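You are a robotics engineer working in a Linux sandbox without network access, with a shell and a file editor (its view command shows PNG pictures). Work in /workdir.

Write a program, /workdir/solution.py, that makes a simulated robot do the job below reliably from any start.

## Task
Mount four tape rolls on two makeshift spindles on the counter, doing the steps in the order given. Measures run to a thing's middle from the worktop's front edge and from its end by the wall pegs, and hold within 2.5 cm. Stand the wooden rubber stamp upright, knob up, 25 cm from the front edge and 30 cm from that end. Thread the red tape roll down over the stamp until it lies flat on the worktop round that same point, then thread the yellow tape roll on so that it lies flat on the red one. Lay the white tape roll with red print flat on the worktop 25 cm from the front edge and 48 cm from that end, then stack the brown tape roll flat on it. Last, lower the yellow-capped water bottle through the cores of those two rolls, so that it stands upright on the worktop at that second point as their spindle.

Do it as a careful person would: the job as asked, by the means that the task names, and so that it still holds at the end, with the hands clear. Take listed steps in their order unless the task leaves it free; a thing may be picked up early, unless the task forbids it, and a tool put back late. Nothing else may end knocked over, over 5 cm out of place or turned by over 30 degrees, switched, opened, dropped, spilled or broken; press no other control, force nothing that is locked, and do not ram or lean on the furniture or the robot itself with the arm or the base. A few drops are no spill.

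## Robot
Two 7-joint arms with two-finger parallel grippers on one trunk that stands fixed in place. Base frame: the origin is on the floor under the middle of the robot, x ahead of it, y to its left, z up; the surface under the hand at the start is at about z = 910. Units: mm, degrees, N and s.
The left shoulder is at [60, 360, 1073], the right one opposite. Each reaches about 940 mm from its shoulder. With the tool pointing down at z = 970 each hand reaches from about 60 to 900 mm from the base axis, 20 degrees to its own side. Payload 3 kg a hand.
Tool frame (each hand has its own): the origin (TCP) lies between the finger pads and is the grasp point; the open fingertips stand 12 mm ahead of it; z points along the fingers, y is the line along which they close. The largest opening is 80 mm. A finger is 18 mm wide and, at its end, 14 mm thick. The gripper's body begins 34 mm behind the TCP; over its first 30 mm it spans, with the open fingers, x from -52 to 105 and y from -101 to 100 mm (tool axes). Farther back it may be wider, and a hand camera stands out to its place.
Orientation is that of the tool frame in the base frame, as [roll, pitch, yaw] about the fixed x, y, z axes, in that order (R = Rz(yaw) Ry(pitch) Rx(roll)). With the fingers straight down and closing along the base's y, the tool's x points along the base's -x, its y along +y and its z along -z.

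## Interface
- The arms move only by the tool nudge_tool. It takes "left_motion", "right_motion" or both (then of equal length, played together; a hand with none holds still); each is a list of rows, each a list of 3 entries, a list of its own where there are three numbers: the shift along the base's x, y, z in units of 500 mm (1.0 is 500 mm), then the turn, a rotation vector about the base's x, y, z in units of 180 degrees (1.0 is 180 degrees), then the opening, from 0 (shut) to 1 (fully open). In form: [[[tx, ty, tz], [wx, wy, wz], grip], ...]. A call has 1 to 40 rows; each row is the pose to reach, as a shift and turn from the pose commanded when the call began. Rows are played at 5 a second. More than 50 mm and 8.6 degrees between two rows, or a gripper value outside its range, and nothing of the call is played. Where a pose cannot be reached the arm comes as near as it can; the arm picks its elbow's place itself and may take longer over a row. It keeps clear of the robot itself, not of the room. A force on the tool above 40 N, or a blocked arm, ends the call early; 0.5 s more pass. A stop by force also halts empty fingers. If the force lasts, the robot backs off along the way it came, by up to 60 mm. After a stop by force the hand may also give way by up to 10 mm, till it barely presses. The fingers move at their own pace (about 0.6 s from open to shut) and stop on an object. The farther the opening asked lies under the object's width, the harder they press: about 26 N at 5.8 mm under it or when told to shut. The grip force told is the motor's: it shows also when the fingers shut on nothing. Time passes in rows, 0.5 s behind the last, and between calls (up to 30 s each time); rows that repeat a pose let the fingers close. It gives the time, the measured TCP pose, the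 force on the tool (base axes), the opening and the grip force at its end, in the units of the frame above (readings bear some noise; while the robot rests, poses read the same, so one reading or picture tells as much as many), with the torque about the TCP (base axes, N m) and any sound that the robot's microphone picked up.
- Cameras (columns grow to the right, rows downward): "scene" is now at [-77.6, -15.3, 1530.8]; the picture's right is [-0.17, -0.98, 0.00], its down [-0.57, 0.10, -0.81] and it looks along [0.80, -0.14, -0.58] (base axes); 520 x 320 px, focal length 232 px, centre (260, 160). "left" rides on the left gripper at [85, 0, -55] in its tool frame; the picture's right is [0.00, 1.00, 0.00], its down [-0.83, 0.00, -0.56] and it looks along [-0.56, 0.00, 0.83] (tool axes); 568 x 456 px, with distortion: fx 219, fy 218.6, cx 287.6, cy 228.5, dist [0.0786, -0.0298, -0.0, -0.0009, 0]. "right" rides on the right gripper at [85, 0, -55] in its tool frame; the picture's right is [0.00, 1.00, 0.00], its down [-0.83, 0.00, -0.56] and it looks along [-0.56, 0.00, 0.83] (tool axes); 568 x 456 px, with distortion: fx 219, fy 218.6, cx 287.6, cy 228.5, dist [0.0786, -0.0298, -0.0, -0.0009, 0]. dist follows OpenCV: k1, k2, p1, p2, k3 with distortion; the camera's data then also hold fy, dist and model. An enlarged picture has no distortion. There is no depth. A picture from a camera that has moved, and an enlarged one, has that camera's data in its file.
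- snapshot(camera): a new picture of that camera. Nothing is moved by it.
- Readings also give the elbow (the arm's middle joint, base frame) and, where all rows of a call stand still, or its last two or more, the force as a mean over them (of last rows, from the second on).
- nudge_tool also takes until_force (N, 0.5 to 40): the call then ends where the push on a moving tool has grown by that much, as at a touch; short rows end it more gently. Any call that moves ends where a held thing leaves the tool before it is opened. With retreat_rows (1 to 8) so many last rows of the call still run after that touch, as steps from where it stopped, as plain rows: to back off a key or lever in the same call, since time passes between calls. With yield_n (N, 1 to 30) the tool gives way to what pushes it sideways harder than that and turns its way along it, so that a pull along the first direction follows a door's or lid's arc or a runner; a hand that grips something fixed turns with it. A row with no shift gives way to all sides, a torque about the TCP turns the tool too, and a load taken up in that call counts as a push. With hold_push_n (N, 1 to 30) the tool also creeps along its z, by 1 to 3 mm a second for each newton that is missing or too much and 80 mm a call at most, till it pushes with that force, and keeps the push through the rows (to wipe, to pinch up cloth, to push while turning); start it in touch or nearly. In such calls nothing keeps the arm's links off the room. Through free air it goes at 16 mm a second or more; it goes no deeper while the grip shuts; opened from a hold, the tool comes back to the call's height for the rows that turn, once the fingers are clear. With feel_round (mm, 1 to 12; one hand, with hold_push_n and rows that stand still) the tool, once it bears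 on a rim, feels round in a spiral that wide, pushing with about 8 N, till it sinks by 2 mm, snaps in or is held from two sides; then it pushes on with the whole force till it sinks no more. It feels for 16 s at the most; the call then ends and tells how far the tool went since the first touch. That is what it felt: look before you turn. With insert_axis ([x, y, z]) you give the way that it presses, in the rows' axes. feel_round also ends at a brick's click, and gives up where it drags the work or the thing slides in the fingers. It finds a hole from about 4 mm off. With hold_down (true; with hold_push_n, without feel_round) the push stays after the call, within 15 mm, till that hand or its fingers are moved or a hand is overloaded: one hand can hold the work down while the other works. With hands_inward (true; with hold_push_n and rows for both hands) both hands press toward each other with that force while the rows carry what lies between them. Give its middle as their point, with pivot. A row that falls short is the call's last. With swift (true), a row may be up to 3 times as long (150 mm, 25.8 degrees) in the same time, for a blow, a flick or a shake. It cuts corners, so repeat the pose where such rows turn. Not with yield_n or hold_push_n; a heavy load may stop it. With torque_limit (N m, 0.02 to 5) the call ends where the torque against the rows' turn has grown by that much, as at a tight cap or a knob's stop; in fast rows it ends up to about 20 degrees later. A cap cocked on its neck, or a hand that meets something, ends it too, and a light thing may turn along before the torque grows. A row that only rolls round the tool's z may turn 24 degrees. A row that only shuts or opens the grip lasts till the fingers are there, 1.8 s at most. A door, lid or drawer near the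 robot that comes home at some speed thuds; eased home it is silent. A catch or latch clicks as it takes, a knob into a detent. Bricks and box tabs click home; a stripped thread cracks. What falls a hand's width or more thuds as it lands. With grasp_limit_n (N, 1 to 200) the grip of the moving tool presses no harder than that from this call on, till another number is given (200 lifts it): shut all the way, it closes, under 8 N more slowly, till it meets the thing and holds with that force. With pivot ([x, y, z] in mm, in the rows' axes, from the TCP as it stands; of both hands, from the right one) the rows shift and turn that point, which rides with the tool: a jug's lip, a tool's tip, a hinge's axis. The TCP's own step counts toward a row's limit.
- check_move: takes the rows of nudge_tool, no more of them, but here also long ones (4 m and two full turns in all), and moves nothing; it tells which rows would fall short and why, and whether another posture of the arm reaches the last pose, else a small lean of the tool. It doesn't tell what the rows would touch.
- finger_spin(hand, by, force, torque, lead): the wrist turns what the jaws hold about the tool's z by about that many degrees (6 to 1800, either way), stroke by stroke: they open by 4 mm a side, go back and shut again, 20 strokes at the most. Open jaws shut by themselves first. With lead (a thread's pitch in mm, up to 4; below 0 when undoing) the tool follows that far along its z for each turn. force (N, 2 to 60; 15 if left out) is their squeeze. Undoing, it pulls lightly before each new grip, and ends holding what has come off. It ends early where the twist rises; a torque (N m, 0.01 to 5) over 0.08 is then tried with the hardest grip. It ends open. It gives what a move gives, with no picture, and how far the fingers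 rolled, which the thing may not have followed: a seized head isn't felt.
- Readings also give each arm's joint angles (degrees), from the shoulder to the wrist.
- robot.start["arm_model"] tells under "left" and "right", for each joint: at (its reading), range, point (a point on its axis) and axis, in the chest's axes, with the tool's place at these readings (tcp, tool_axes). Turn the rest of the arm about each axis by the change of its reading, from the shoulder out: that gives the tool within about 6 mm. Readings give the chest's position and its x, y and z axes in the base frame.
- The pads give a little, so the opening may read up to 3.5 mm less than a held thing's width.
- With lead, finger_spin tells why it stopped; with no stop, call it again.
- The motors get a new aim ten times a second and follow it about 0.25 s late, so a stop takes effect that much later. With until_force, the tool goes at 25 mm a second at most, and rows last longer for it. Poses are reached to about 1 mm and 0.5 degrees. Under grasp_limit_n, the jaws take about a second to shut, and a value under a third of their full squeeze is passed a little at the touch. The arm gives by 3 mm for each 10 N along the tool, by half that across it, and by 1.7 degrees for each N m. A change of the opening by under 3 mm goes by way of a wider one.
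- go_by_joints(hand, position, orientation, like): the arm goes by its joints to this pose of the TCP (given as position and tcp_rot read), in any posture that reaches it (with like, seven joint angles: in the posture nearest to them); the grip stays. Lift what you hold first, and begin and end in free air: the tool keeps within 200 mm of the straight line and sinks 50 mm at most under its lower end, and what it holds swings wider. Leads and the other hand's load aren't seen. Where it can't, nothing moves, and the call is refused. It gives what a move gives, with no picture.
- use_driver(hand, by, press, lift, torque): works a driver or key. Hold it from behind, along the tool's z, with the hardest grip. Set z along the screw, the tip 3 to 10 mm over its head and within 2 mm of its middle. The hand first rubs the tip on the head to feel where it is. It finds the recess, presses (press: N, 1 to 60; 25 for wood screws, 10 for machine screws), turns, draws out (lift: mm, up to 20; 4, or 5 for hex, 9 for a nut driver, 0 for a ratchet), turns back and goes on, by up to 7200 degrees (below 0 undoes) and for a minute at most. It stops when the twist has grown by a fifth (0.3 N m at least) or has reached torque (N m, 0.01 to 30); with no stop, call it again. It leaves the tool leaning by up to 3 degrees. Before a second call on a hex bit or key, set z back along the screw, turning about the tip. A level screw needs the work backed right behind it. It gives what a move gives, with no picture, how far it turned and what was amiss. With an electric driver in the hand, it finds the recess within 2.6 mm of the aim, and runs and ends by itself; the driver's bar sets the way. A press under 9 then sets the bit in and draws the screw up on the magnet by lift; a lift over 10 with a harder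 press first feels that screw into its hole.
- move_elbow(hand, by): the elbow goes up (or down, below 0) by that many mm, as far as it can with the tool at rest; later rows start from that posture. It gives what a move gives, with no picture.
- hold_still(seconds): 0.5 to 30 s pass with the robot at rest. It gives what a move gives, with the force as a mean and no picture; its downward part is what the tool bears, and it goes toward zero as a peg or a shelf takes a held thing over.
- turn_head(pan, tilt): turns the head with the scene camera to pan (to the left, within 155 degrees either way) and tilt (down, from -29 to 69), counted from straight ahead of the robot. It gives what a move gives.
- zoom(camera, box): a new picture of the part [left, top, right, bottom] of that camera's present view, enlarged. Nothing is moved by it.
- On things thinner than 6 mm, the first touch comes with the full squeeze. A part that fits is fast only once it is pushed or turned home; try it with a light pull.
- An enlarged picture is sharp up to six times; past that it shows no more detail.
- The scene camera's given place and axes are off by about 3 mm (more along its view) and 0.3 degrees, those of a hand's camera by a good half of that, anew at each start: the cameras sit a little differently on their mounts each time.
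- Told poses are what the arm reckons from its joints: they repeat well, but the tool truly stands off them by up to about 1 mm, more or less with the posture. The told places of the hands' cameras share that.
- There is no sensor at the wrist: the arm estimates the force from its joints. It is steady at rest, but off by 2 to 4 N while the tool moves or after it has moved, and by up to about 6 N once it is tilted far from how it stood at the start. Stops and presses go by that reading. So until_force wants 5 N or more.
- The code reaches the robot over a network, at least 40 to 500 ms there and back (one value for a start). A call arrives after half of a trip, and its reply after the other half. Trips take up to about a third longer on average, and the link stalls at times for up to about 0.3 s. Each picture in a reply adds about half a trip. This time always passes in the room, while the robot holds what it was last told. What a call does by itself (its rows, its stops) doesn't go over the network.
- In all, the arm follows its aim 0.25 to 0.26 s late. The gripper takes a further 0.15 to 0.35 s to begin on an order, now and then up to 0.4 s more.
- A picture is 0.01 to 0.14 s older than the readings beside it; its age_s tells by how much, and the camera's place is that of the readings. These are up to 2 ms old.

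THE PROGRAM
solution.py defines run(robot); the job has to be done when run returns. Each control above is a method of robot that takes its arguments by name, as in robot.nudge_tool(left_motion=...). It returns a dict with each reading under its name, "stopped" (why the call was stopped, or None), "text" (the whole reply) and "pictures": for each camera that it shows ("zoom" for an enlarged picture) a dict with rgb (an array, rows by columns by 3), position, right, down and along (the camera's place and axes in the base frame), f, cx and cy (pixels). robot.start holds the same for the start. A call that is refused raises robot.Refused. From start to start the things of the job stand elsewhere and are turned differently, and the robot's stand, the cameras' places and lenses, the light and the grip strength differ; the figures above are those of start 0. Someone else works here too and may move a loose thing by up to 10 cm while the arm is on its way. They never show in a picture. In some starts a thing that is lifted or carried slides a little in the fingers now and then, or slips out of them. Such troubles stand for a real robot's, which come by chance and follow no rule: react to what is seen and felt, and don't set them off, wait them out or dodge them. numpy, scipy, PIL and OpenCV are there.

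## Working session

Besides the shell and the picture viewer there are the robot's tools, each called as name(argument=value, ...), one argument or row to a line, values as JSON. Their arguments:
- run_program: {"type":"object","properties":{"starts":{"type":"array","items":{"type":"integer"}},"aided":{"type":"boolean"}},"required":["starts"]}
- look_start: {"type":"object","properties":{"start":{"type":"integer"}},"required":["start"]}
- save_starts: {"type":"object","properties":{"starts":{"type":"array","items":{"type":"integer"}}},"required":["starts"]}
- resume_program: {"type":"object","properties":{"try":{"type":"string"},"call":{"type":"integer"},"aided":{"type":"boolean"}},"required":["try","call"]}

Start 0 reads:
time: 0.0
left_position: [541.8, 178.4, 1157.6]
left_tcp_rot: [-180.0, 0.0, 179.9]
left_wrist_force: [0.0, 0.0, 0.0]
left_torque: [0.0, 0.0, 0.0]
left_width: 80.0
left_gripper_force: 0.2
left_joint angles: [15.2, -8.4, 5.1, 115.3, 0.8, 73.1, 20.0]
left_elbow: [91.9, 344.1, 1397.9]
right_position: [499.6, -266.5, 1209.9]
right_tcp_rot: [-180.0, 0.0, 180.0]
right_wrist_force: [0.0, 0.0, 0.0]
right_torque: [0.0, 0.0, 0.0]
right_width: 80.0
right_gripper_force: 0.0
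right_joint angles: [4.9, -20.1, 5.9, 119.4, 2.1, 80.7, 10.2]
right_elbow: [28.0, -354.0, 1397.9]
chest position: [-0.0, -0.1, 1072.9]
chest axes: [[1.0, 0.0, 0.0], [0.0, 1.0, 0.0], [0.0, 0.0, 1.0]]
head pan, tilt: [-10.0, 35.7]
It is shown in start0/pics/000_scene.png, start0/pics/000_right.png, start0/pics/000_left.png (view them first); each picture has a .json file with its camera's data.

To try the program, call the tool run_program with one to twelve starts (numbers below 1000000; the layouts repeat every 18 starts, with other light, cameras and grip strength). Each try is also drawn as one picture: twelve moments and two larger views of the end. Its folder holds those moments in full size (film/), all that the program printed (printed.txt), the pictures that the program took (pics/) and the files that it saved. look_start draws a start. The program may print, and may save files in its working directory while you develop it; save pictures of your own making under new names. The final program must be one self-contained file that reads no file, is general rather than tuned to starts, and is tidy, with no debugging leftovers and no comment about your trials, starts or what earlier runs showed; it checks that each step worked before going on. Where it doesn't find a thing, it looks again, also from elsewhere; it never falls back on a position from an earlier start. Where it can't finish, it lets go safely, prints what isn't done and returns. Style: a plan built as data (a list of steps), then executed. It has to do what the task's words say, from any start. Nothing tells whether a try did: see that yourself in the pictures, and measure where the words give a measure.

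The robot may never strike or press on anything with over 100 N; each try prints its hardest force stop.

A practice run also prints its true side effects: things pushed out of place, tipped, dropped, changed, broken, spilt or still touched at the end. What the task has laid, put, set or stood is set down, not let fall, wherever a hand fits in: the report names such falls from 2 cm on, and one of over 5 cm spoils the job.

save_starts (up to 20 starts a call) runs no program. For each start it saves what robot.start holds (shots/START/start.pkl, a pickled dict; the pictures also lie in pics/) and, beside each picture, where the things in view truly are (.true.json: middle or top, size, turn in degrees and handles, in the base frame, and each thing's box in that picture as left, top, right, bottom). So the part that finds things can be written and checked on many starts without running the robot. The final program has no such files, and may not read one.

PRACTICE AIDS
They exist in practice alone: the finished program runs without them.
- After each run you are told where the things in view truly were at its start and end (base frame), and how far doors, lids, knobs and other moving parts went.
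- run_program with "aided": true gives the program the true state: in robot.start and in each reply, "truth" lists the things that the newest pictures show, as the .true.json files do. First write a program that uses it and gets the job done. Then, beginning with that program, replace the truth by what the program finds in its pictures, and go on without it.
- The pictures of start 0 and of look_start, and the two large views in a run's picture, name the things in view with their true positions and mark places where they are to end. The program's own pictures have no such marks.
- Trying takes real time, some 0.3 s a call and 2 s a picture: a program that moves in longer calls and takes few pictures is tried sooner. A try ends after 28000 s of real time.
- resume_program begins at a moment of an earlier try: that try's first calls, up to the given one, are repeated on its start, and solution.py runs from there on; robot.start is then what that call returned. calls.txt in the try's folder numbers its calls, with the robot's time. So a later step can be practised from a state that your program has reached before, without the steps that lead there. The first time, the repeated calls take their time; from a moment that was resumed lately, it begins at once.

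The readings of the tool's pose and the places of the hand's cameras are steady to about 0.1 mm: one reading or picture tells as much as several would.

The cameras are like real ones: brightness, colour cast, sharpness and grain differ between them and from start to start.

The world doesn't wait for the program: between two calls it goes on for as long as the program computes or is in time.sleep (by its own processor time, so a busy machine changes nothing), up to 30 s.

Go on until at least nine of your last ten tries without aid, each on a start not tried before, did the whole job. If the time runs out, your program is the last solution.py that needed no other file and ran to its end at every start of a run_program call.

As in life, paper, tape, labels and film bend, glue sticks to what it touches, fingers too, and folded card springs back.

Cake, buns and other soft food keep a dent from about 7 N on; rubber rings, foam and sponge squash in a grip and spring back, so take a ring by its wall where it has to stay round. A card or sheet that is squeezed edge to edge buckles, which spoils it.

```bash
cd /workdir; ls -laR . | head -50; for f in start0/pics/*.json; do echo $f; cat $f; echo; done; nproc; python3 -V; pip list 2>/dev/null
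```

```text
.:
total 16
drwxr-xr-x  4 agent agent 4096 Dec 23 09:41 .
drwxr-xr-x 22 root  root  4096 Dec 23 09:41 ..
drwxr-xr-x  2 agent agent 4096 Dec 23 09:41 pics
drwxr-xr-x  3 agent agent 4096 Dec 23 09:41 start0

./pics:
total 8
drwxr-xr-x 2 agent agent 4096 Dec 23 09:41 .
drwxr-xr-x 4 agent agent 4096 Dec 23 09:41 ..

./start0:
total 12
drwxr-xr-x 3 agent agent 4096 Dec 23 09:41 .
drwxr-xr-x 4 agent agent 4096 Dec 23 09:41 ..
drwxr-xr-x 2 agent agent 4096 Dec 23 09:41 pics

./start0/pics:
total 896
drwxr-xr-x 2 agent agent   4096 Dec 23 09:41 .
drwxr-xr-x 3 agent agent   4096 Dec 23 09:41 ..
-rw-r--r-- 1 agent agent    270 Jan  1  1970 000_left.json
-rw-r--r-- 1 agent agent 311058 Jan  1  1970 000_left.png
-rw-r--r-- 1 agent agent    271 Jan  1  1970 000_right.json
-rw-r--r-- 1 agent agent 324827 Jan  1  1970 000_right.png
-rw-r--r-- 1 agent agent    194 Jan  1  1970 000_scene.json
-rw-r--r-- 1 agent agent 255213 Jan  1  1970 000_scene.png
start0/pics/000_left.json
{"position": [456.3, 179.1, 1213.1], "right": [0.0016, 1.0, 0.0016], "down": [0.8267, -0.0022, 0.5626], "along": [0.5626, 0.0004, -0.8268], "f": 219.0, "cx": 287.6, "cy": 228.5, "fy": 218.6, "dist": [0.0786, -0.0298, -0.0, -0.0009, 0], "model": "radial", "age_s": 0.119}
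start0/pics/000_right.json
{"position": [414.3, -266.5, 1264.1], "right": [0.0005, 1.0, 0.0013], "down": [0.8267, -0.0011, 0.5626], "along": [0.5626, 0.0008, -0.8267], "f": 219.0, "cx": 287.6, "cy": 228.5, "fy": 218.6, "dist": [0.0786, -0.0298, -0.0, -0.0009, 0], "model": "radial", "age_s": 0.087}
start0/pics/000_scene.json
{"position": [-77.6, -15.3, 1530.8], "right": [-0.1741, -0.9847, 0.0], "down": [-0.5742, 0.1015, -0.8124], "along": [0.8, -0.1414, -0.5831], "f": 231.5, "cx": 260.0, "cy": 160.0, "age_s": 0.106}
2
Python 3.13.15
```

View /workdir/start0/pics/000_scene.png

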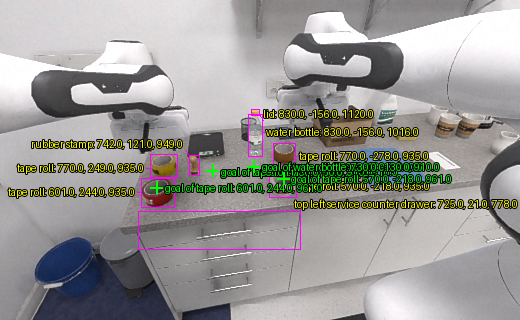

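View /workdir/start0/pics/000_right.png

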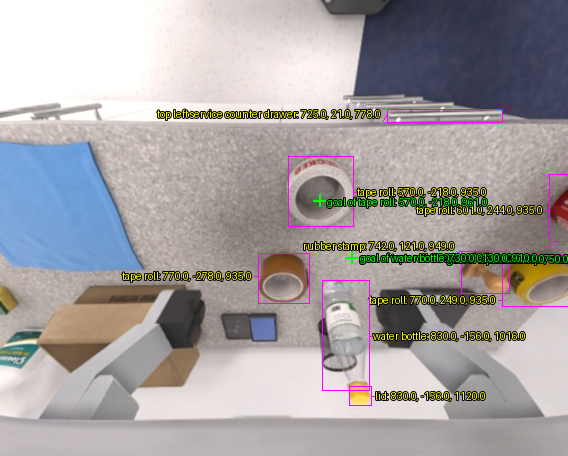

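View /workdir/start0/pics/000_left.png

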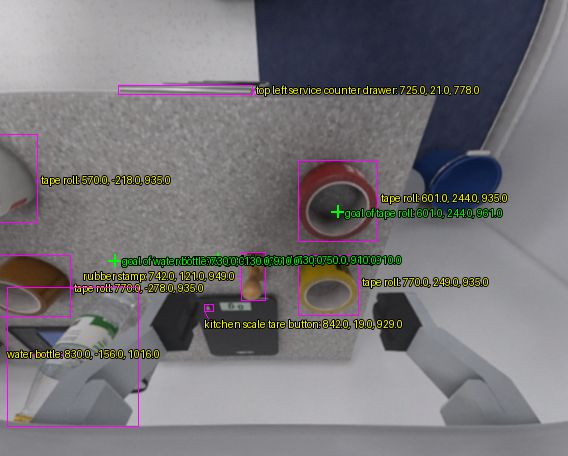

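save_starts(
  starts=[0,1,2,3,4,5,6,7,8,9,10,11,12,13,14,15,16,17],
)

```text
shots/0: start.pkl, pics/000_scene.true.json, pics/000_right.true.json, pics/000_left.true.json
shots/1: start.pkl, pics/000_scene.true.json, pics/000_right.true.json, pics/000_left.true.json
shots/2: start.pkl, pics/000_scene.true.json, pics/000_right.true.json, pics/000_left.true.json
shots/3: start.pkl, pics/000_scene.true.json, pics/000_right.true.json, pics/000_left.true.json
shots/4: start.pkl, pics/000_scene.true.json, pics/000_right.true.json, pics/000_left.true.json
shots/5: start.pkl, pics/000_scene.true.json, pics/000_right.true.json, pics/000_left.true.json
shots/6: start.pkl, pics/000_scene.true.json, pics/000_right.true.json, pics/000_left.true.json
shots/7: start.pkl, pics/000_scene.true.json, pics/000_right.true.json, pics/000_left.true.json
shots/8: start.pkl, pics/000_scene.true.json, pics/000_right.true.json, pics/000_left.true.json
shots/9: start.pkl, pics/000_scene.true.json, pics/000_right.true.json, pics/000_left.true.json
shots/10: start.pkl, pics/000_scene.true.json, pics/000_right.true.json, pics/000_left.true.json
shots/11: start.pkl, pics/000_scene.true.json, pics/000_right.true.json, pics/000_left.true.json
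shots/12: start.pkl, pics/000_scene.true.json, pics/000_right.true.json, pics/000_left.true.json
shots/13: start.pkl, pics/000_scene.true.json, pics/000_right.true.json, pics/000_left.true.json
shots/14: start.pkl, pics/000_scene.true.json, pics/000_right.true.json, pics/000_left.true.json
shots/15: start.pkl, pics/000_scene.true.json, pics/000_right.true.json, pics/000_left.true.json
shots/16: start.pkl, pics/000_scene.true.json, pics/000_right.true.json, pics/000_left.true.json
shots/17: start.pkl, pics/000_scene.true.json, pics/000_right.true.json, pics/000_left.true.json
```

look_start(
  start=1,
)

```text
time: 0.0
left_position: [624.7, 158.6, 1156.0]
left_tcp_rot: [180.0, 0.0, 179.9]
left_wrist_force: [0.0, 0.0, 0.0]
left_torque: [0.0, 0.0, 0.0]
left_width: 80.0
left_gripper_force: 0.1
left_joint angles: [13.3, 6.8, 6.7, 97.5, -0.8, 75.8, 20.1]
left_elbow: [173.2, 323.0, 1377.1]
right_position: [514.1, -241.6, 1186.1]
right_tcp_rot: [180.0, 0.0, 179.9]
right_wrist_force: [0.0, 0.0, 0.0]
right_torque: [0.0, 0.0, 0.0]
right_width: 80.0
right_gripper_force: 0.1
right_joint angles: [7.2, -16.7, 6.5, 119.6, 1.9, 77.0, 13.1]
right_elbow: [45.9, -352.1, 1398.9]
chest position: [0.2, -0.1, 1072.9]
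chest axes: [[1.0, -0.0004, 0.0], [0.0004, 1.0, 0.0], [0.0, 0.0, 1.0]]
head pan, tilt: [-11.7, 25.1]
pictures: runs/002_start1/pics/000_scene.png, runs/002_start1/pics/000_right.png, runs/002_start1/pics/000_left.png
```

```bash
cd /workdir; ls -R shots/0 runs; for c in scene left right; do python3 -m json.tool --compact shots/0/pics/000_$c.true.json; echo; done; python3 -c "
import pickle
s=pickle.load(open('shots/0/start.pkl','rb'))
for k,v in s.items():
    if k=='pictures':
        for c,p in v.items(): print(c,{a:(b if a!='rgb' else b.shape) for a,b in p.items()})
    else: print(k,repr(v))
"; python3 -c "import cv2,scipy,numpy,PIL;print(cv2.__version__,scipy.__version__,numpy.__version__)"; python3 -c "import matplotlib"; free -g
```

```text
runs:
002_start1

runs/002_start1:
pics

runs/002_start1/pics:
000_left.json
000_left.png
000_right.json
000_right.png
000_scene.json
000_scene.png

shots/0:
pics
start.pkl

shots/0/pics:
000_left.json
000_left.png
000_left.true.json
000_right.json
000_right.png
000_right.true.json
000_scene.json
000_scene.png
000_scene.true.json
{"time_s":0.0,"things":[{"name":"rubber stamp","centre":[742.0,121.0,949.0],"size":[62.0,32.0,78.0],"yaw":-180.0,"tilt":0,"foot_top_z":[910.0,988.0],"handles":[[742.0,121.0,971.0]],"box":[189,155,199,175]},{"name":"service counter worktop","top":[788.0,-750.0,910.0],"size":[2192.0,596.0],"yaw":-90.0},{"name":"tape roll","centre":[601.0,244.0,935.0],"size":[101.0,101.0,50.0],"yaw":-55.0,"tilt":0,"foot_top_z":[910.0,960.0],"box":[141,178,174,207]},{"name":"tape roll","centre":[770.0,249.0,935.0],"size":[101.0,101.0,50.0],"yaw":-61.0,"tilt":0,"foot_top_z":[910.0,960.0],"box":[150,154,177,177]},{"name":"tape roll","centre":[570.0,-218.0,935.0],"size":[101.0,101.0,50.0],"yaw":180.0,"tilt":0,"foot_top_z":[910.0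,960.0],"box":[269,170,296,197]},{"name":"tape roll","centre":[770.0,-278.0,935.0],"size":[101.0,101.0,50.0],"yaw":51.0,"tilt":0,"foot_top_z":[910.0,960.0],"box":[273,143,295,164]},{"name":"water bottle","centre":[830.0,-156.0,1016.0],"size":[64.0,64.0,213.0],"yaw":-180.0,"tilt":0,"foot_top_z":[910.0,1123.0],"box":[248,114,262,156]},{"name":"lid","centre":[830.0,-156.0,1120.0],"size":[32.0,32.0,13.0],"yaw":-180.0,"tilt":0,"foot_top_z":[1113.0,1126.0],"box":[251,109,259,115]},{"name":"kitchen scale tare button","centre":[842.0,19.0,929.0],"handles":[[842.0,19.0,931.0]],"moves":"slides","axis":[0.0,0.0,-1.0],"now":-0.0,"shut_open":[0.0,2.0]},{"name":"top left service counter drawer","centre":[725.0,21.0,778.0],"handles":[[480.0,21.0,796.0]],"moves":"slides","axis":[-1.0,0.0,0.0],"now":0.0,"shut_open":[0.0,475.0],"box":[138,211,300,249]}]}

{"time_s":0.0,"things":[{"name":"rubber stamp","centre":[742.0,121.0,949.0],"size":[62.0,32.0,78.0],"yaw":-180.0,"tilt":0,"foot_top_z":[910.0,988.0],"handles":[[742.0,121.0,971.0]],"box":[241,252,265,300]},{"name":"service counter worktop","top":[788.0,-750.0,910.0],"size":[2192.0,596.0],"yaw":-90.0},{"name":"tape roll","centre":[601.0,244.0,935.0],"size":[101.0,101.0,50.0],"yaw":-55.0,"tilt":0,"foot_top_z":[910.0,960.0],"box":[298,160,377,241]},{"name":"tape roll","centre":[770.0,249.0,935.0],"size":[101.0,101.0,50.0],"yaw":-61.0,"tilt":0,"foot_top_z":[910.0,960.0],"box":[298,255,358,315]},{"name":"tape roll","centre":[570.0,-218.0,935.0],"size":[101.0,101.0,50.0],"yaw":180.0,"tilt":0,"foot_top_z":[910.0,960.0],"box":[-23,134,37,222]},{"name":"tape roll","centre":[770.0,-278.0,935.0],"size":[101.0,101.0,50.0],"yaw":51.0,"tilt":0,"foot_top_z":[910.0,960.0],"box":[-22,255,70,316]},{"name":"water bottle","centre":[830.0,-156.0,1016.0],"size":[64.0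,64.0,213.0],"yaw":-180.0,"tilt":0,"foot_top_z":[910.0,1123.0],"box":[7,287,138,426]},{"name":"lid","centre":[830.0,-156.0,1120.0],"size":[32.0,32.0,13.0],"yaw":-180.0,"tilt":0,"foot_top_z":[1113.0,1126.0]},{"name":"kitchen scale tare button","centre":[842.0,19.0,929.0],"handles":[[842.0,19.0,931.0]],"moves":"slides","axis":[0.0,0.0,-1.0],"now":-0.0,"shut_open":[0.0,2.0],"box":[204,304,213,311]},{"name":"top left service counter drawer","centre":[725.0,21.0,778.0],"handles":[[480.0,21.0,796.0]],"moves":"slides","axis":[-1.0,0.0,0.0],"now":0.0,"shut_open":[0.0,475.0],"box":[118,85,252,94]}]}

{"time_s":0.0,"things":[{"name":"rubber stamp","centre":[742.0,121.0,949.0],"size":[62.0,32.0,78.0],"yaw":-180.0,"tilt":0,"foot_top_z":[910.0,988.0],"handles":[[742.0,121.0,971.0]],"box":[461,251,509,293]},{"name":"service counter worktop","top":[788.0,-750.0,910.0],"size":[2192.0,596.0],"yaw":-90.0},{"name":"tape roll","centre":[601.0,244.0,935.0],"size":[101.0,101.0,50.0],"yaw":-55.0,"tilt":0,"foot_top_z":[910.0,960.0],"box":[549,174,596,241]},{"name":"tape roll","centre":[770.0,249.0,935.0],"size":[101.0,101.0,50.0],"yaw":-61.0,"tilt":0,"foot_top_z":[910.0,960.0],"box":[502,254,581,306]},{"name":"tape roll","centre":[570.0,-218.0,935.0],"size":[101.0,101.0,50.0],"yaw":180.0,"tilt":0,"foot_top_z":[910.0,960.0],"box":[288,156,353,226]},{"name":"tape roll","centre":[770.0,-278.0,935.0],"size":[101.0,101.0,50.0],"yaw":51.0,"tilt":0,"foot_top_z":[910.0,960.0],"box":[258,253,309,303]},{"name":"water bottle","centre":[830.0,-156.0,1016.0],"size":[64.0,64.0,213.0],"yaw":-180.0,"tilt":0,"foot_top_z":[910.0,1123.0],"box":[322,280,369,390]},{"name":"lid","centre":[830.0,-156.0,1120.0],"size":[32.0,32.0,13.0],"yaw":-180.0,"tilt":0,"foot_top_z":[1113.0,1126.0],"box":[349,386,371,405]},{"name":"kitchen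 scale tare button","centre":[842.0,19.0,929.0],"handles":[[842.0,19.0,931.0]],"moves":"slides","axis":[0.0,0.0,-1.0],"now":-0.0,"shut_open":[0.0,2.0]},{"name":"top left service counter drawer","centre":[725.0,21.0,778.0],"handles":[[480.0,21.0,796.0]],"moves":"slides","axis":[-1.0,0.0,0.0],"now":0.0,"shut_open":[0.0,475.0],"box":[387,109,502,122]}]}

stopped None
text 'time: 0.0\nleft_position: [541.8, 178.4, 1157.6]\nleft_tcp_rot: [-180.0, 0.0, 179.9]\nleft_wrist_force: [0.0, 0.0, 0.0]\nleft_torque: [0.0, 0.0, 0.0]\nleft_width: 80.0\nleft_gripper_force: 0.2\nleft_joint angles: [15.2, -8.4, 5.1, 115.3, 0.8, 73.1, 20.0]\nleft_elbow: [91.9, 344.1, 1397.9]\nright_position: [499.6, -266.5, 1209.9]\nright_tcp_rot: [-180.0, 0.0, 180.0]\nright_wrist_force: [0.0, 0.0, 0.0]\nright_torque: [0.0, 0.0, 0.0]\nright_width: 80.0\nright_gripper_force: 0.0\nright_joint angles: [4.9, -20.1, 5.9, 119.4, 2.1, 80.7, 10.2]\nright_elbow: [28.0, -354.0, 1397.9]\nchest position: [-0.0, -0.1, 1072.9]\nchest axes: [[1.0, 0.0, 0.0], [0.0, 1.0, 0.0], [0.0, 0.0, 1.0]]\nhead pan, tilt: [-10.0, 35.7]'
time 0.0
left_position [541.8, 178.4, 1157.6]
left_tcp_rot [-180.0, 0.0, 179.9]
left_wrist_force [0.0, 0.0, 0.0]
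left_torque [0.0, 0.0, 0.0]
left_width 80.0
left_gripper_force 0.2
left_joint angles [15.2, -8.4, 5.1, 115.3, 0.8, 73.1, 20.0]
left_elbow [91.9, 344.1, 1397.9]
right_position [499.6, -266.5, 1209.9]
right_tcp_rot [-180.0, 0.0, 180.0]
right_wrist_force [0.0, 0.0, 0.0]
right_torque [0.0, 0.0, 0.0]
right_width 80.0
right_gripper_force 0.0
right_joint angles [4.9, -20.1, 5.9, 119.4, 2.1, 80.7, 10.2]
right_elbow [28.0, -354.0, 1397.9]
chest position [-0.0, -0.1, 1072.9]
chest axes [[1.0, 0.0, 0.0], [0.0, 1.0, 0.0], [0.0, 0.0, 1.0]]
head pan, tilt [-10.0, 35.7]
scene {'position': array([ -77.6,  -15.3, 1530.8]), 'right': array([-0.1741, -0.9847,  0.    ]), 'down': array([-0.5742,  0.1015, -0.8124]), 'along': array([ 0.8   , -0.1414, -0.5831]), 'f': 231.5, 'cx': 260.0, 'cy': 160.0, 'age_s': 0.106, 'rgb': (320, 520, 3)}
right {'position': array([ 414.3, -266.5, 1264.1]), 'right': array([5.0e-04, 1.0e+00, 1.3e-03]), 'down': array([ 0.8267, -0.0011,  0.5626]), 'along': array([ 5.626e-01,  8.000e-04, -8.267e-01]), 'f': 219.0, 'cx': 287.6, 'cy': 228.5, 'fy': 218.6, 'dist': array([ 0.0786, -0.0298, -0.    , -0.0009,  0.    ]), 'model': 'radial', 'age_s': 0.087, 'rgb': (456, 568, 3)}
left {'position': array([ 456.3,  179.1, 1213.1]), 'right': array([0.0016, 1.    , 0.0016]), 'down': array([ 0.8267, -0.0022,  0.5626]), 'along': array([ 5.626e-01,  4.000e-04, -8.268e-01]), 'f': 219.0, 'cx': 287.6, 'cy': 228.5, 'fy': 218.6, 'dist': array([ 0.0786, -0.0298, -0.    , -0.0009,  0.    ]), 'model': 'radial', 'age_s': 0.119, 'rgb': (456, 568, 3)}
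arm_model {'left': {'at': [15.21, -8.42, 5.13, 115.31, 0.76, 73.09, 19.99], 'range': [[-164.0, 164.0], [-99.0, 99.0], [-164.0, 164.0], [6.0, 174.0], [-164.0, 164.0], [-33.0, 179.0], [-209.0, 119.0]], 'point': [[60.0, 360.0, 0.0], [60.0, 360.0, 0.0], [15.4, 372.1, 312.6], [91.9, 343.7, 324.6], [459.2, 208.4, 291.7], [459.2, 208.4, 291.7], [541.8, 178.3, 184.7]], 'axis': [[0.0, 0.0, -1.0], [0.2623, 0.965, 0.0], [0.1412, -0.0384, -0.9892], [0.3466, 0.9379, 0.0131], [-0.8987, 0.328, 0.2912], [0.343, 0.9394, 0.0004], [0.0002, -0.0005, 1.0]], 'slides': [False, False, False, False, False, False, False], 'tcp': [541.8, 178.4, 84.7], 'tool_axes': [[-1.0, 0.0012, 0.0002], [0.0012, 1.0, 0.0005], [-0.0002, 0.0005, -1.0]]}, 'right': {'at': [4.94, -20.15, 5.9, 119.39, 2.08, 80.67, 10.16], 'range': [[-164.0, 164.0], [-99.0, 99.0], [-164.0, 164.0], [6.0, 174.0], [-164.0, 164.0], [-33.0, 179.0], [-209.0, 119.0]], 'point': [[60.0, -360.0, 0.0], [60.0, -360.0, 0.0], [-48.4, -369.4, 296.7], [27.6, -354.3, 324.9], [413.2, -282.2, 344.0], [413.2, -282.2, 344.0], [499.8, -266.7, 237.0]], 'axis': [[0.0, 0.0, 1.0], [-0.0861, 0.9963, 0.0], [-0.3431, -0.0296, 0.9388], [-0.1818, 0.9827, -0.0354], [0.9713, 0.1739, -0.1622], [-0.1762, 0.9844, 0.0003], [-0.0002, 0.0003, -1.0]], 'slides': [False, False, False, False, False, False, False], 'tcp': [499.8, -266.7, 137.0], 'tool_axes': [[-1.0, 0.0003, 0.0002], [0.0003, 1.0, 0.0003], [-0.0002, 0.0003, -1.0]]}}
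4.12.0 1.16.1 2.3.5
               total        used        free      shared  buff/cache   available
Mem:               3           0           3           0           0           3
Swap:              0           0           0Traceback (most recent call last):
  File "<string>", line 1, in <module>
    import matplotlib
ModuleNotFoundError: No module named 'matplotlib'
```

View /workdir/runs/002_start1/pics/000_scene.png

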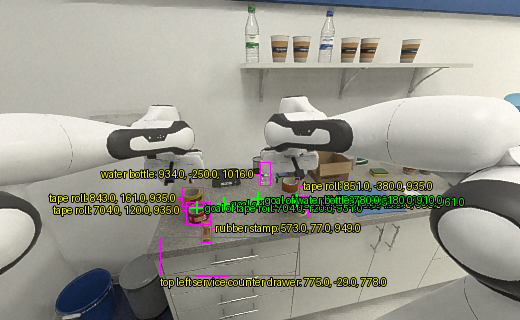

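```bash
cd /workdir; cat > tab.py <<'E'
import json,pickle,sys,glob,os
for s in sorted(int(x) for x in os.listdir('shots')):
    th={}
    for c in ['scene','left','right']:
        for t in json.load(open(f'shots/{s}/pics/000_{c}.true.json'))['things']:
            th[(t['name'],tuple(t.get('centre',t.get('top'))))]=t
    st=pickle.load(open(f'shots/{s}/start.pkl','rb'))
    print('== ',s,st['left_position'],st['right_position'],st['head pan, tilt'])
    for k,t in th.items():
        if 'drawer' in k[0]: continue
        print('   ',k[0],k[1],t.get('size'),t.get('yaw'),t.get('tilt'))
E
python3 tab.py
```

```text
==  0 [541.8, 178.4, 1157.6] [499.6, -266.5, 1209.9] [-10.0, 35.7]
    rubber stamp (742.0, 121.0, 949.0) [62.0, 32.0, 78.0] -180.0 0
    service counter worktop (788.0, -750.0, 910.0) [2192.0, 596.0] -90.0 None
    tape roll (601.0, 244.0, 935.0) [101.0, 101.0, 50.0] -55.0 0
    tape roll (770.0, 249.0, 935.0) [101.0, 101.0, 50.0] -61.0 0
    tape roll (570.0, -218.0, 935.0) [101.0, 101.0, 50.0] 180.0 0
    tape roll (770.0, -278.0, 935.0) [101.0, 101.0, 50.0] 51.0 0
    water bottle (830.0, -156.0, 1016.0) [64.0, 64.0, 213.0] -180.0 0
    lid (830.0, -156.0, 1120.0) [32.0, 32.0, 13.0] -180.0 0
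    kitchen scale tare button (842.0, 19.0, 929.0) None None None
==  1 [624.7, 158.6, 1156.0] [514.1, -241.6, 1186.1] [-11.7, 25.1]
    rubber stamp (573.0, 77.0, 949.0) [62.0, 32.0, 78.0] 180.0 0
    service counter worktop (838.0, -800.0, 910.0) [2192.0, 596.0] -90.0 None
    tape roll (704.0, 120.0, 935.0) [101.0, 101.0, 50.0] 180.0 0
    tape roll (843.0, 161.0, 935.0) [101.0, 101.0, 50.0] -138.0 0
    tape roll (657.0, -350.0, 935.0) [101.0, 101.0, 50.0] -116.0 0
    tape roll (851.0, -380.0, 935.0) [101.0, 101.0, 50.0] -77.0 0
    water bottle (934.0, -250.0, 1016.0) [64.0, 64.0, 213.0] 180.0 0
==  2 [638.8, 184.1, 1166.5] [549.9, -253.9, 1234.2] [-1.7, 38.1]
    rubber stamp (619.0, -4.0, 949.0) [62.0, 32.0, 78.0] -180.0 0
    service counter worktop (788.0, -750.0, 910.0) [2192.0, 596.0] -90.0 None
    tape roll (590.0, 192.0, 935.0) [101.0, 101.0, 50.0] 15.0 0
    tape roll (740.0, 206.0, 935.0) [101.0, 101.0, 50.0] -108.0 0
    tape roll (625.0, -209.0, 935.0) [101.0, 101.0, 50.0] -7.0 0
    tape roll (780.0, -281.0, 935.0) [101.0, 101.0, 50.0] 180.0 0
    water bottle (853.0, -158.0, 1016.0) [64.0, 64.0, 213.0] 48.0 0
    lid (853.0, -158.0, 1120.0) [32.0, 32.0, 13.0] 48.0 0
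    kitchen scale tare button (842.0, 11.0, 929.0) None None None
    kitchen scale (928.0, 66.0, 919.0) [170.0, 220.0, 18.0] -90.0 0
==  3 [661.8, 141.0, 1176.0] [496.6, -320.8, 1180.7] [-4.3, 42.4]
    rubber stamp (704.0, -161.0, 949.0) [62.0, 32.0, 78.0] -180.0 0
    service counter worktop (788.0, -800.0, 910.0) [2192.0, 596.0] -90.0 None
    tape roll (669.0, 146.0, 935.0) [101.0, 101.0, 50.0] 137.0 0
    tape roll (803.0, 150.0, 935.0) [101.0, 101.0, 50.0] 180.0 0
    tape roll (695.0, -333.0, 935.0) [101.0, 101.0, 50.0] -22.0 0
    tape roll (833.0, -367.0, 935.0) [101.0, 101.0, 50.0] 180.0 0
    water bottle (861.0, -268.0, 1016.0) [64.0, 64.0, 213.0] 3.0 0
    lid (861.0, -268.0, 1120.0) [32.0, 32.0, 13.0] 3.0 0
    kitchen scale tare button (895.0, -75.0, 929.0) None None None
    kitchen scale (981.0, -20.0, 919.0) [170.0, 220.0, 18.0] -90.0 0
==  4 [500.6, 150.1, 1254.1] [448.2, -261.8, 1237.6] [1.5, 31.4]
    rubber stamp (567.0, -78.0, 949.0) [62.0, 32.0, 78.0] -180.0 0
    service counter worktop (788.0, -750.0, 910.0) [2192.0, 596.0] -90.0 None
    tape roll (637.0, 230.0, 935.0) [101.0, 101.0, 50.0] -46.0 0
    tape roll (786.0, 216.0, 935.0) [101.0, 101.0, 50.0] 106.0 0
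    tape roll (658.0, -295.0, 935.0) [101.0, 101.0, 50.0] -47.0 0
    tape roll (827.0, -359.0, 935.0) [101.0, 101.0, 50.0] -104.0 0
    water bottle (863.0, -233.0, 1016.0) [64.0, 64.0, 213.0] -96.0 0
    lid (863.0, -233.0, 1120.0) [32.0, 32.0, 13.0] -96.0 0
==  5 [548.8, 156.3, 1199.1] [575.7, -366.0, 1231.1] [-7.7, 28.2]
    rubber stamp (571.0, 20.0, 949.0) [62.0, 32.0, 78.0] -180.0 0
    service counter worktop (788.0, -800.0, 910.0) [2192.0, 596.0] -90.0 None
    tape roll (607.0, 194.0, 935.0) [101.0, 101.0, 50.0] -95.0 0
    tape roll (787.0, 183.0, 935.0) [101.0, 101.0, 50.0] 176.0 0
    tape roll (610.0, -326.0, 935.0) [101.0, 101.0, 50.0] -95.0 0
    tape roll (773.0, -373.0, 935.0) [101.0, 101.0, 50.0] -164.0 0
    water bottle (834.0, -209.0, 1016.0) [64.0, 64.0, 213.0] -170.0 0
    lid (834.0, -209.0, 1120.0) [32.0, 32.0, 13.0] -170.0 0
==  6 [505.1, 193.0, 1186.8] [467.8, -226.0, 1226.7] [-3.4, 40.0]
    rubber stamp (524.0, -45.0, 949.0) [62.0, 32.0, 78.0] 180.0 0
    service counter worktop (788.0, -700.0, 910.0) [2192.0, 596.0] -90.0 None
    tape roll (600.0, 181.0, 935.0) [101.0, 101.0, 50.0] 180.0 0
    tape roll (789.0, 231.0, 935.0) [101.0, 101.0, 50.0] -23.0 0
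    tape roll (624.0, -237.0, 935.0) [101.0, 101.0, 50.0] -155.0 0
    tape roll (780.0, -307.0, 935.0) [101.0, 101.0, 50.0] 180.0 0
    water bottle (852.0, -191.0, 1016.0) [64.0, 64.0, 213.0] -119.0 0
    lid (852.0, -191.0, 1120.0) [32.0, 32.0, 13.0] -119.0 0
==  7 [542.8, 130.7, 1208.5] [479.0, -257.8, 1199.1] [9.2, 31.0]
    rubber stamp (646.0, -92.0, 949.0) [62.0, 32.0, 78.0] -180.0 0
    service counter worktop (788.0, -750.0, 910.0) [2192.0, 596.0] -90.0 None
    tape roll (601.0, 170.0, 935.0) [101.0, 101.0, 50.0] -175.0 0
    tape roll (750.0, 166.0, 935.0) [101.0, 101.0, 50.0] 180.0 0
    tape roll (570.0, -264.0, 935.0) [101.0, 101.0, 50.0] 38.0 0
    tape roll (746.0, -334.0, 935.0) [101.0, 101.0, 50.0] 87.0 0
    water bottle (875.0, -173.0, 1016.0) [64.0, 64.0, 213.0] 150.0 0
    lid (875.0, -173.0, 1120.0) [32.0, 32.0, 13.0] 150.0 0
==  8 [531.5, 121.1, 1214.7] [495.0, -325.9, 1213.6] [7.8, 36.5]
    rubber stamp (561.0, -193.0, 949.0) [62.0, 32.0, 78.0] -180.0 0
    service counter worktop (838.0, -800.0, 910.0) [2192.0, 596.0] -90.0 None
    tape roll (643.0, 119.0, 935.0) [101.0, 101.0, 50.0] 34.0 0
    tape roll (833.0, 167.0, 935.0) [101.0, 101.0, 50.0] 130.0 0
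    tape roll (650.0, -313.0, 935.0) [101.0, 101.0, 50.0] 180.0 0
    tape roll (804.0, -344.0, 935.0) [101.0, 101.0, 50.0] -91.0 0
    water bottle (922.0, -227.0, 1016.0) [64.0, 64.0, 213.0] 6.0 0
    lid (922.0, -227.0, 1120.0) [32.0, 32.0, 13.0] 6.0 0
==  9 [575.3, 183.0, 1226.4] [554.2, -295.0, 1250.5] [12.2, 35.6]
    rubber stamp (687.0, -95.0, 949.0) [62.0, 32.0, 78.0] -180.0 0
    service counter worktop (788.0, -750.0, 910.0) [2192.0, 596.0] -90.0 None
    tape roll (594.0, 260.0, 935.0) [101.0, 101.0, 50.0] 123.0 0
    tape roll (742.0, 225.0, 935.0) [101.0, 101.0, 50.0] 74.0 0
    tape roll (630.0, -207.0, 935.0) [101.0, 101.0, 50.0] -3.0 0
    tape roll (754.0, -272.0, 935.0) [101.0, 101.0, 50.0] 85.0 0
    water bottle (830.0, -158.0, 1016.0) [64.0, 64.0, 213.0] -180.0 0
    lid (830.0, -158.0, 1120.0) [32.0, 32.0, 13.0] -180.0 0
    kitchen scale tare button (842.0, 17.0, 929.0) None None None
==  10 [525.6, 141.0, 1221.7] [535.3, -336.3, 1185.5] [-0.2, 27.1]
    rubber stamp (713.0, -115.0, 949.0) [62.0, 32.0, 78.0] 180.0 0
    service counter worktop (788.0, -750.0, 910.0) [2192.0, 596.0] -90.0 None
    tape roll (661.0, 227.0, 935.0) [101.0, 101.0, 50.0] 40.0 0
    tape roll (817.0, 225.0, 935.0) [101.0, 101.0, 50.0] 15.0 0
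    tape roll (636.0, -268.0, 935.0) [101.0, 101.0, 50.0] -129.0 0
    tape roll (801.0, -325.0, 935.0) [101.0, 101.0, 50.0] -9.0 0
    water bottle (896.0, -209.0, 1016.0) [64.0, 64.0, 213.0] 59.0 0
    lid (896.0, -209.0, 1120.0) [32.0, 32.0, 13.0] 59.0 0
==  11 [491.1, 160.3, 1153.4] [586.7, -347.6, 1162.2] [7.6, 37.4]
    rubber stamp (767.0, -36.0, 949.0) [62.0, 32.0, 78.0] -180.0 0
    service counter worktop (788.0, -750.0, 910.0) [2192.0, 596.0] -90.0 None
    tape roll (609.0, 174.0, 935.0) [101.0, 101.0, 50.0] 41.0 0
    tape roll (760.0, 211.0, 935.0) [101.0, 101.0, 50.0] 165.0 0
    tape roll (642.0, -241.0, 935.0) [101.0, 101.0, 50.0] 179.0 0
    tape roll (796.0, -311.0, 935.0) [101.0, 101.0, 50.0] -49.0 0
    water bottle (871.0, -168.0, 1016.0) [64.0, 64.0, 213.0] -45.0 0
    lid (871.0, -168.0, 1120.0) [32.0, 32.0, 13.0] -45.0 0
    microfibre cloth (629.0, -702.0, 913.0) None None None
    kitchen scale tare button (842.0, -6.0, 929.0) None None None
==  12 [541.8, 100.6, 1203.1] [543.5, -316.7, 1147.8] [-12.9, 43.1]
    rubber stamp (691.0, -258.0, 949.0) [62.0, 32.0, 78.0] -180.0 0
    service counter worktop (788.0, -750.0, 910.0) [2192.0, 596.0] -90.0 None
    tape roll (573.0, 146.0, 935.0) [101.0, 101.0, 50.0] -105.0 0
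    tape roll (720.0, 195.0, 935.0) [101.0, 101.0, 50.0] -73.0 0
    tape roll (570.0, -287.0, 935.0) [101.0, 101.0, 50.0] 180.0 0
    tape roll (726.0, -344.0, 935.0) [101.0, 101.0, 50.0] 87.0 0
    water bottle (858.0, -168.0, 1016.0) [64.0, 64.0, 213.0] -176.0 0
    kitchen scale tare button (842.0, -49.0, 929.0) None None None
==  13 [528.2, 193.9, 1164.8] [583.8, -187.3, 1223.2] [-9.4, 44.0]
    rubber stamp (551.0, -41.0, 949.0) [62.0, 32.0, 78.0] 180.0 0
    service counter worktop (838.0, -700.0, 910.0) [2192.0, 596.0] -90.0 None
    tape roll (643.0, 286.0, 935.0) [101.0, 101.0, 50.0] -89.0 0
    tape roll (834.0, 305.0, 935.0) [101.0, 101.0, 50.0] 106.0 0
    tape roll (634.0, -228.0, 935.0) [101.0, 101.0, 50.0] -69.0 0
    tape roll (819.0, -264.0, 935.0) [101.0, 101.0, 50.0] 68.0 0
    water bottle (927.0, -120.0, 1016.0) [64.0, 64.0, 213.0] 162.0 0
    lid (927.0, -120.0, 1120.0) [32.0, 32.0, 13.0] 162.0 0
==  14 [555.2, 128.0, 1272.1] [513.3, -282.8, 1220.3] [-1.2, 29.5]
    rubber stamp (706.0, -122.0, 949.0) [62.0, 32.0, 78.0] -180.0 0
    service counter worktop (788.0, -750.0, 910.0) [2192.0, 596.0] -90.0 None
    tape roll (610.0, 181.0, 935.0) [101.0, 101.0, 50.0] -78.0 0
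    tape roll (780.0, 200.0, 935.0) [101.0, 101.0, 50.0] 180.0 0
    tape roll (582.0, -284.0, 935.0) [101.0, 101.0, 50.0] 144.0 0
    tape roll (733.0, -337.0, 935.0) [101.0, 101.0, 50.0] 109.0 0
    water bottle (871.0, -231.0, 1016.0) [64.0, 64.0, 213.0] 99.0 0
    lid (871.0, -231.0, 1120.0) [32.0, 32.0, 13.0] 99.0 0
==  15 [607.7, 334.9, 1150.8] [514.0, -161.9, 1223.6] [3.1, 44.7]
    rubber stamp (649.0, 90.0, 949.0) [62.0, 32.0, 78.0] 180.0 0
    service counter worktop (788.0, -700.0, 910.0) [2192.0, 596.0] -90.0 None
    tape roll (662.0, 265.0, 935.0) [101.0, 101.0, 50.0] 38.0 0
    tape roll (818.0, 248.0, 935.0) [101.0, 101.0, 50.0] 1.0 0
    tape roll (627.0, -213.0, 935.0) [101.0, 101.0, 50.0] 180.0 0
    tape roll (789.0, -279.0, 935.0) [101.0, 101.0, 50.0] -177.0 0
    water bottle (836.0, -161.0, 1016.0) [64.0, 64.0, 213.0] -118.0 0
    lid (836.0, -161.0, 1120.0) [32.0, 32.0, 13.0] -118.0 0
==  16 [465.2, 246.5, 1251.6] [601.3, -257.6, 1212.8] [12.4, 43.2]
    rubber stamp (505.0, -22.0, 949.0) [62.0, 32.0, 78.0] 180.0 0
    service counter worktop (788.0, -700.0, 910.0) [2192.0, 596.0] -90.0 None
    tape roll (595.0, 323.0, 935.0) [101.0, 101.0, 50.0] 38.0 0
    tape roll (744.0, 334.0, 935.0) [101.0, 101.0, 50.0] 9.0 0
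    tape roll (575.0, -210.0, 935.0) [101.0, 101.0, 50.0] -16.0 0
    tape roll (740.0, -269.0, 935.0) [101.0, 101.0, 50.0] 115.0 0
    water bottle (858.0, -113.0, 1016.0) [64.0, 64.0, 213.0] 36.0 0
    lid (858.0, -113.0, 1120.0) [32.0, 32.0, 13.0] 36.0 0
==  17 [554.0, 118.1, 1250.5] [432.6, -301.3, 1230.2] [-8.7, 43.5]
    rubber stamp (609.0, -190.0, 949.0) [62.0, 32.0, 78.0] -180.0 0
    service counter worktop (788.0, -800.0, 910.0) [2192.0, 596.0] -90.0 None
    tape roll (595.0, 190.0, 935.0) [101.0, 101.0, 50.0] -24.0 0
    tape roll (756.0, 237.0, 935.0) [101.0, 101.0, 50.0] -14.0 0
    tape roll (570.0, -270.0, 935.0) [101.0, 101.0, 50.0] 180.0 0
    tape roll (713.0, -323.0, 935.0) [101.0, 101.0, 50.0] -128.0 0
    water bottle (870.0, -217.0, 1016.0) [64.0, 64.0, 213.0] -84.0 0
```

```bash
cd /workdir; cat > mont.py <<'E'
import pickle,numpy as np,cv2,sys
def mont(starts,cam,out,cols=3,sc=1):
    ims=[]
    for s in starts:
        st=pickle.load(open(f'shots/{s}/start.pkl','rb'))
        im=st['pictures'][cam]['rgb'][:,:,::-1].copy()
        im=cv2.resize(im,None,fx=sc,fy=sc,interpolation=cv2.INTER_CUBIC)
        cv2.putText(im,str(s),(5,20),0,0.7,(0,0,255),2)
        ims.append(im)
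    while len(ims)%cols: ims.append(ims[0]*0)
    cv2.imwrite(out,np.vstack([np.hstack(ims[i:i+cols]) for i in range(0,len(ims),cols)]))
mont(range(9),'scene','pics/m_scene0.png')
mont(range(9),'left','pics/m_left0.png')
mont(range(9),'right','pics/m_right0.png')
E
python3 mont.py
```

```text
(no output)
```

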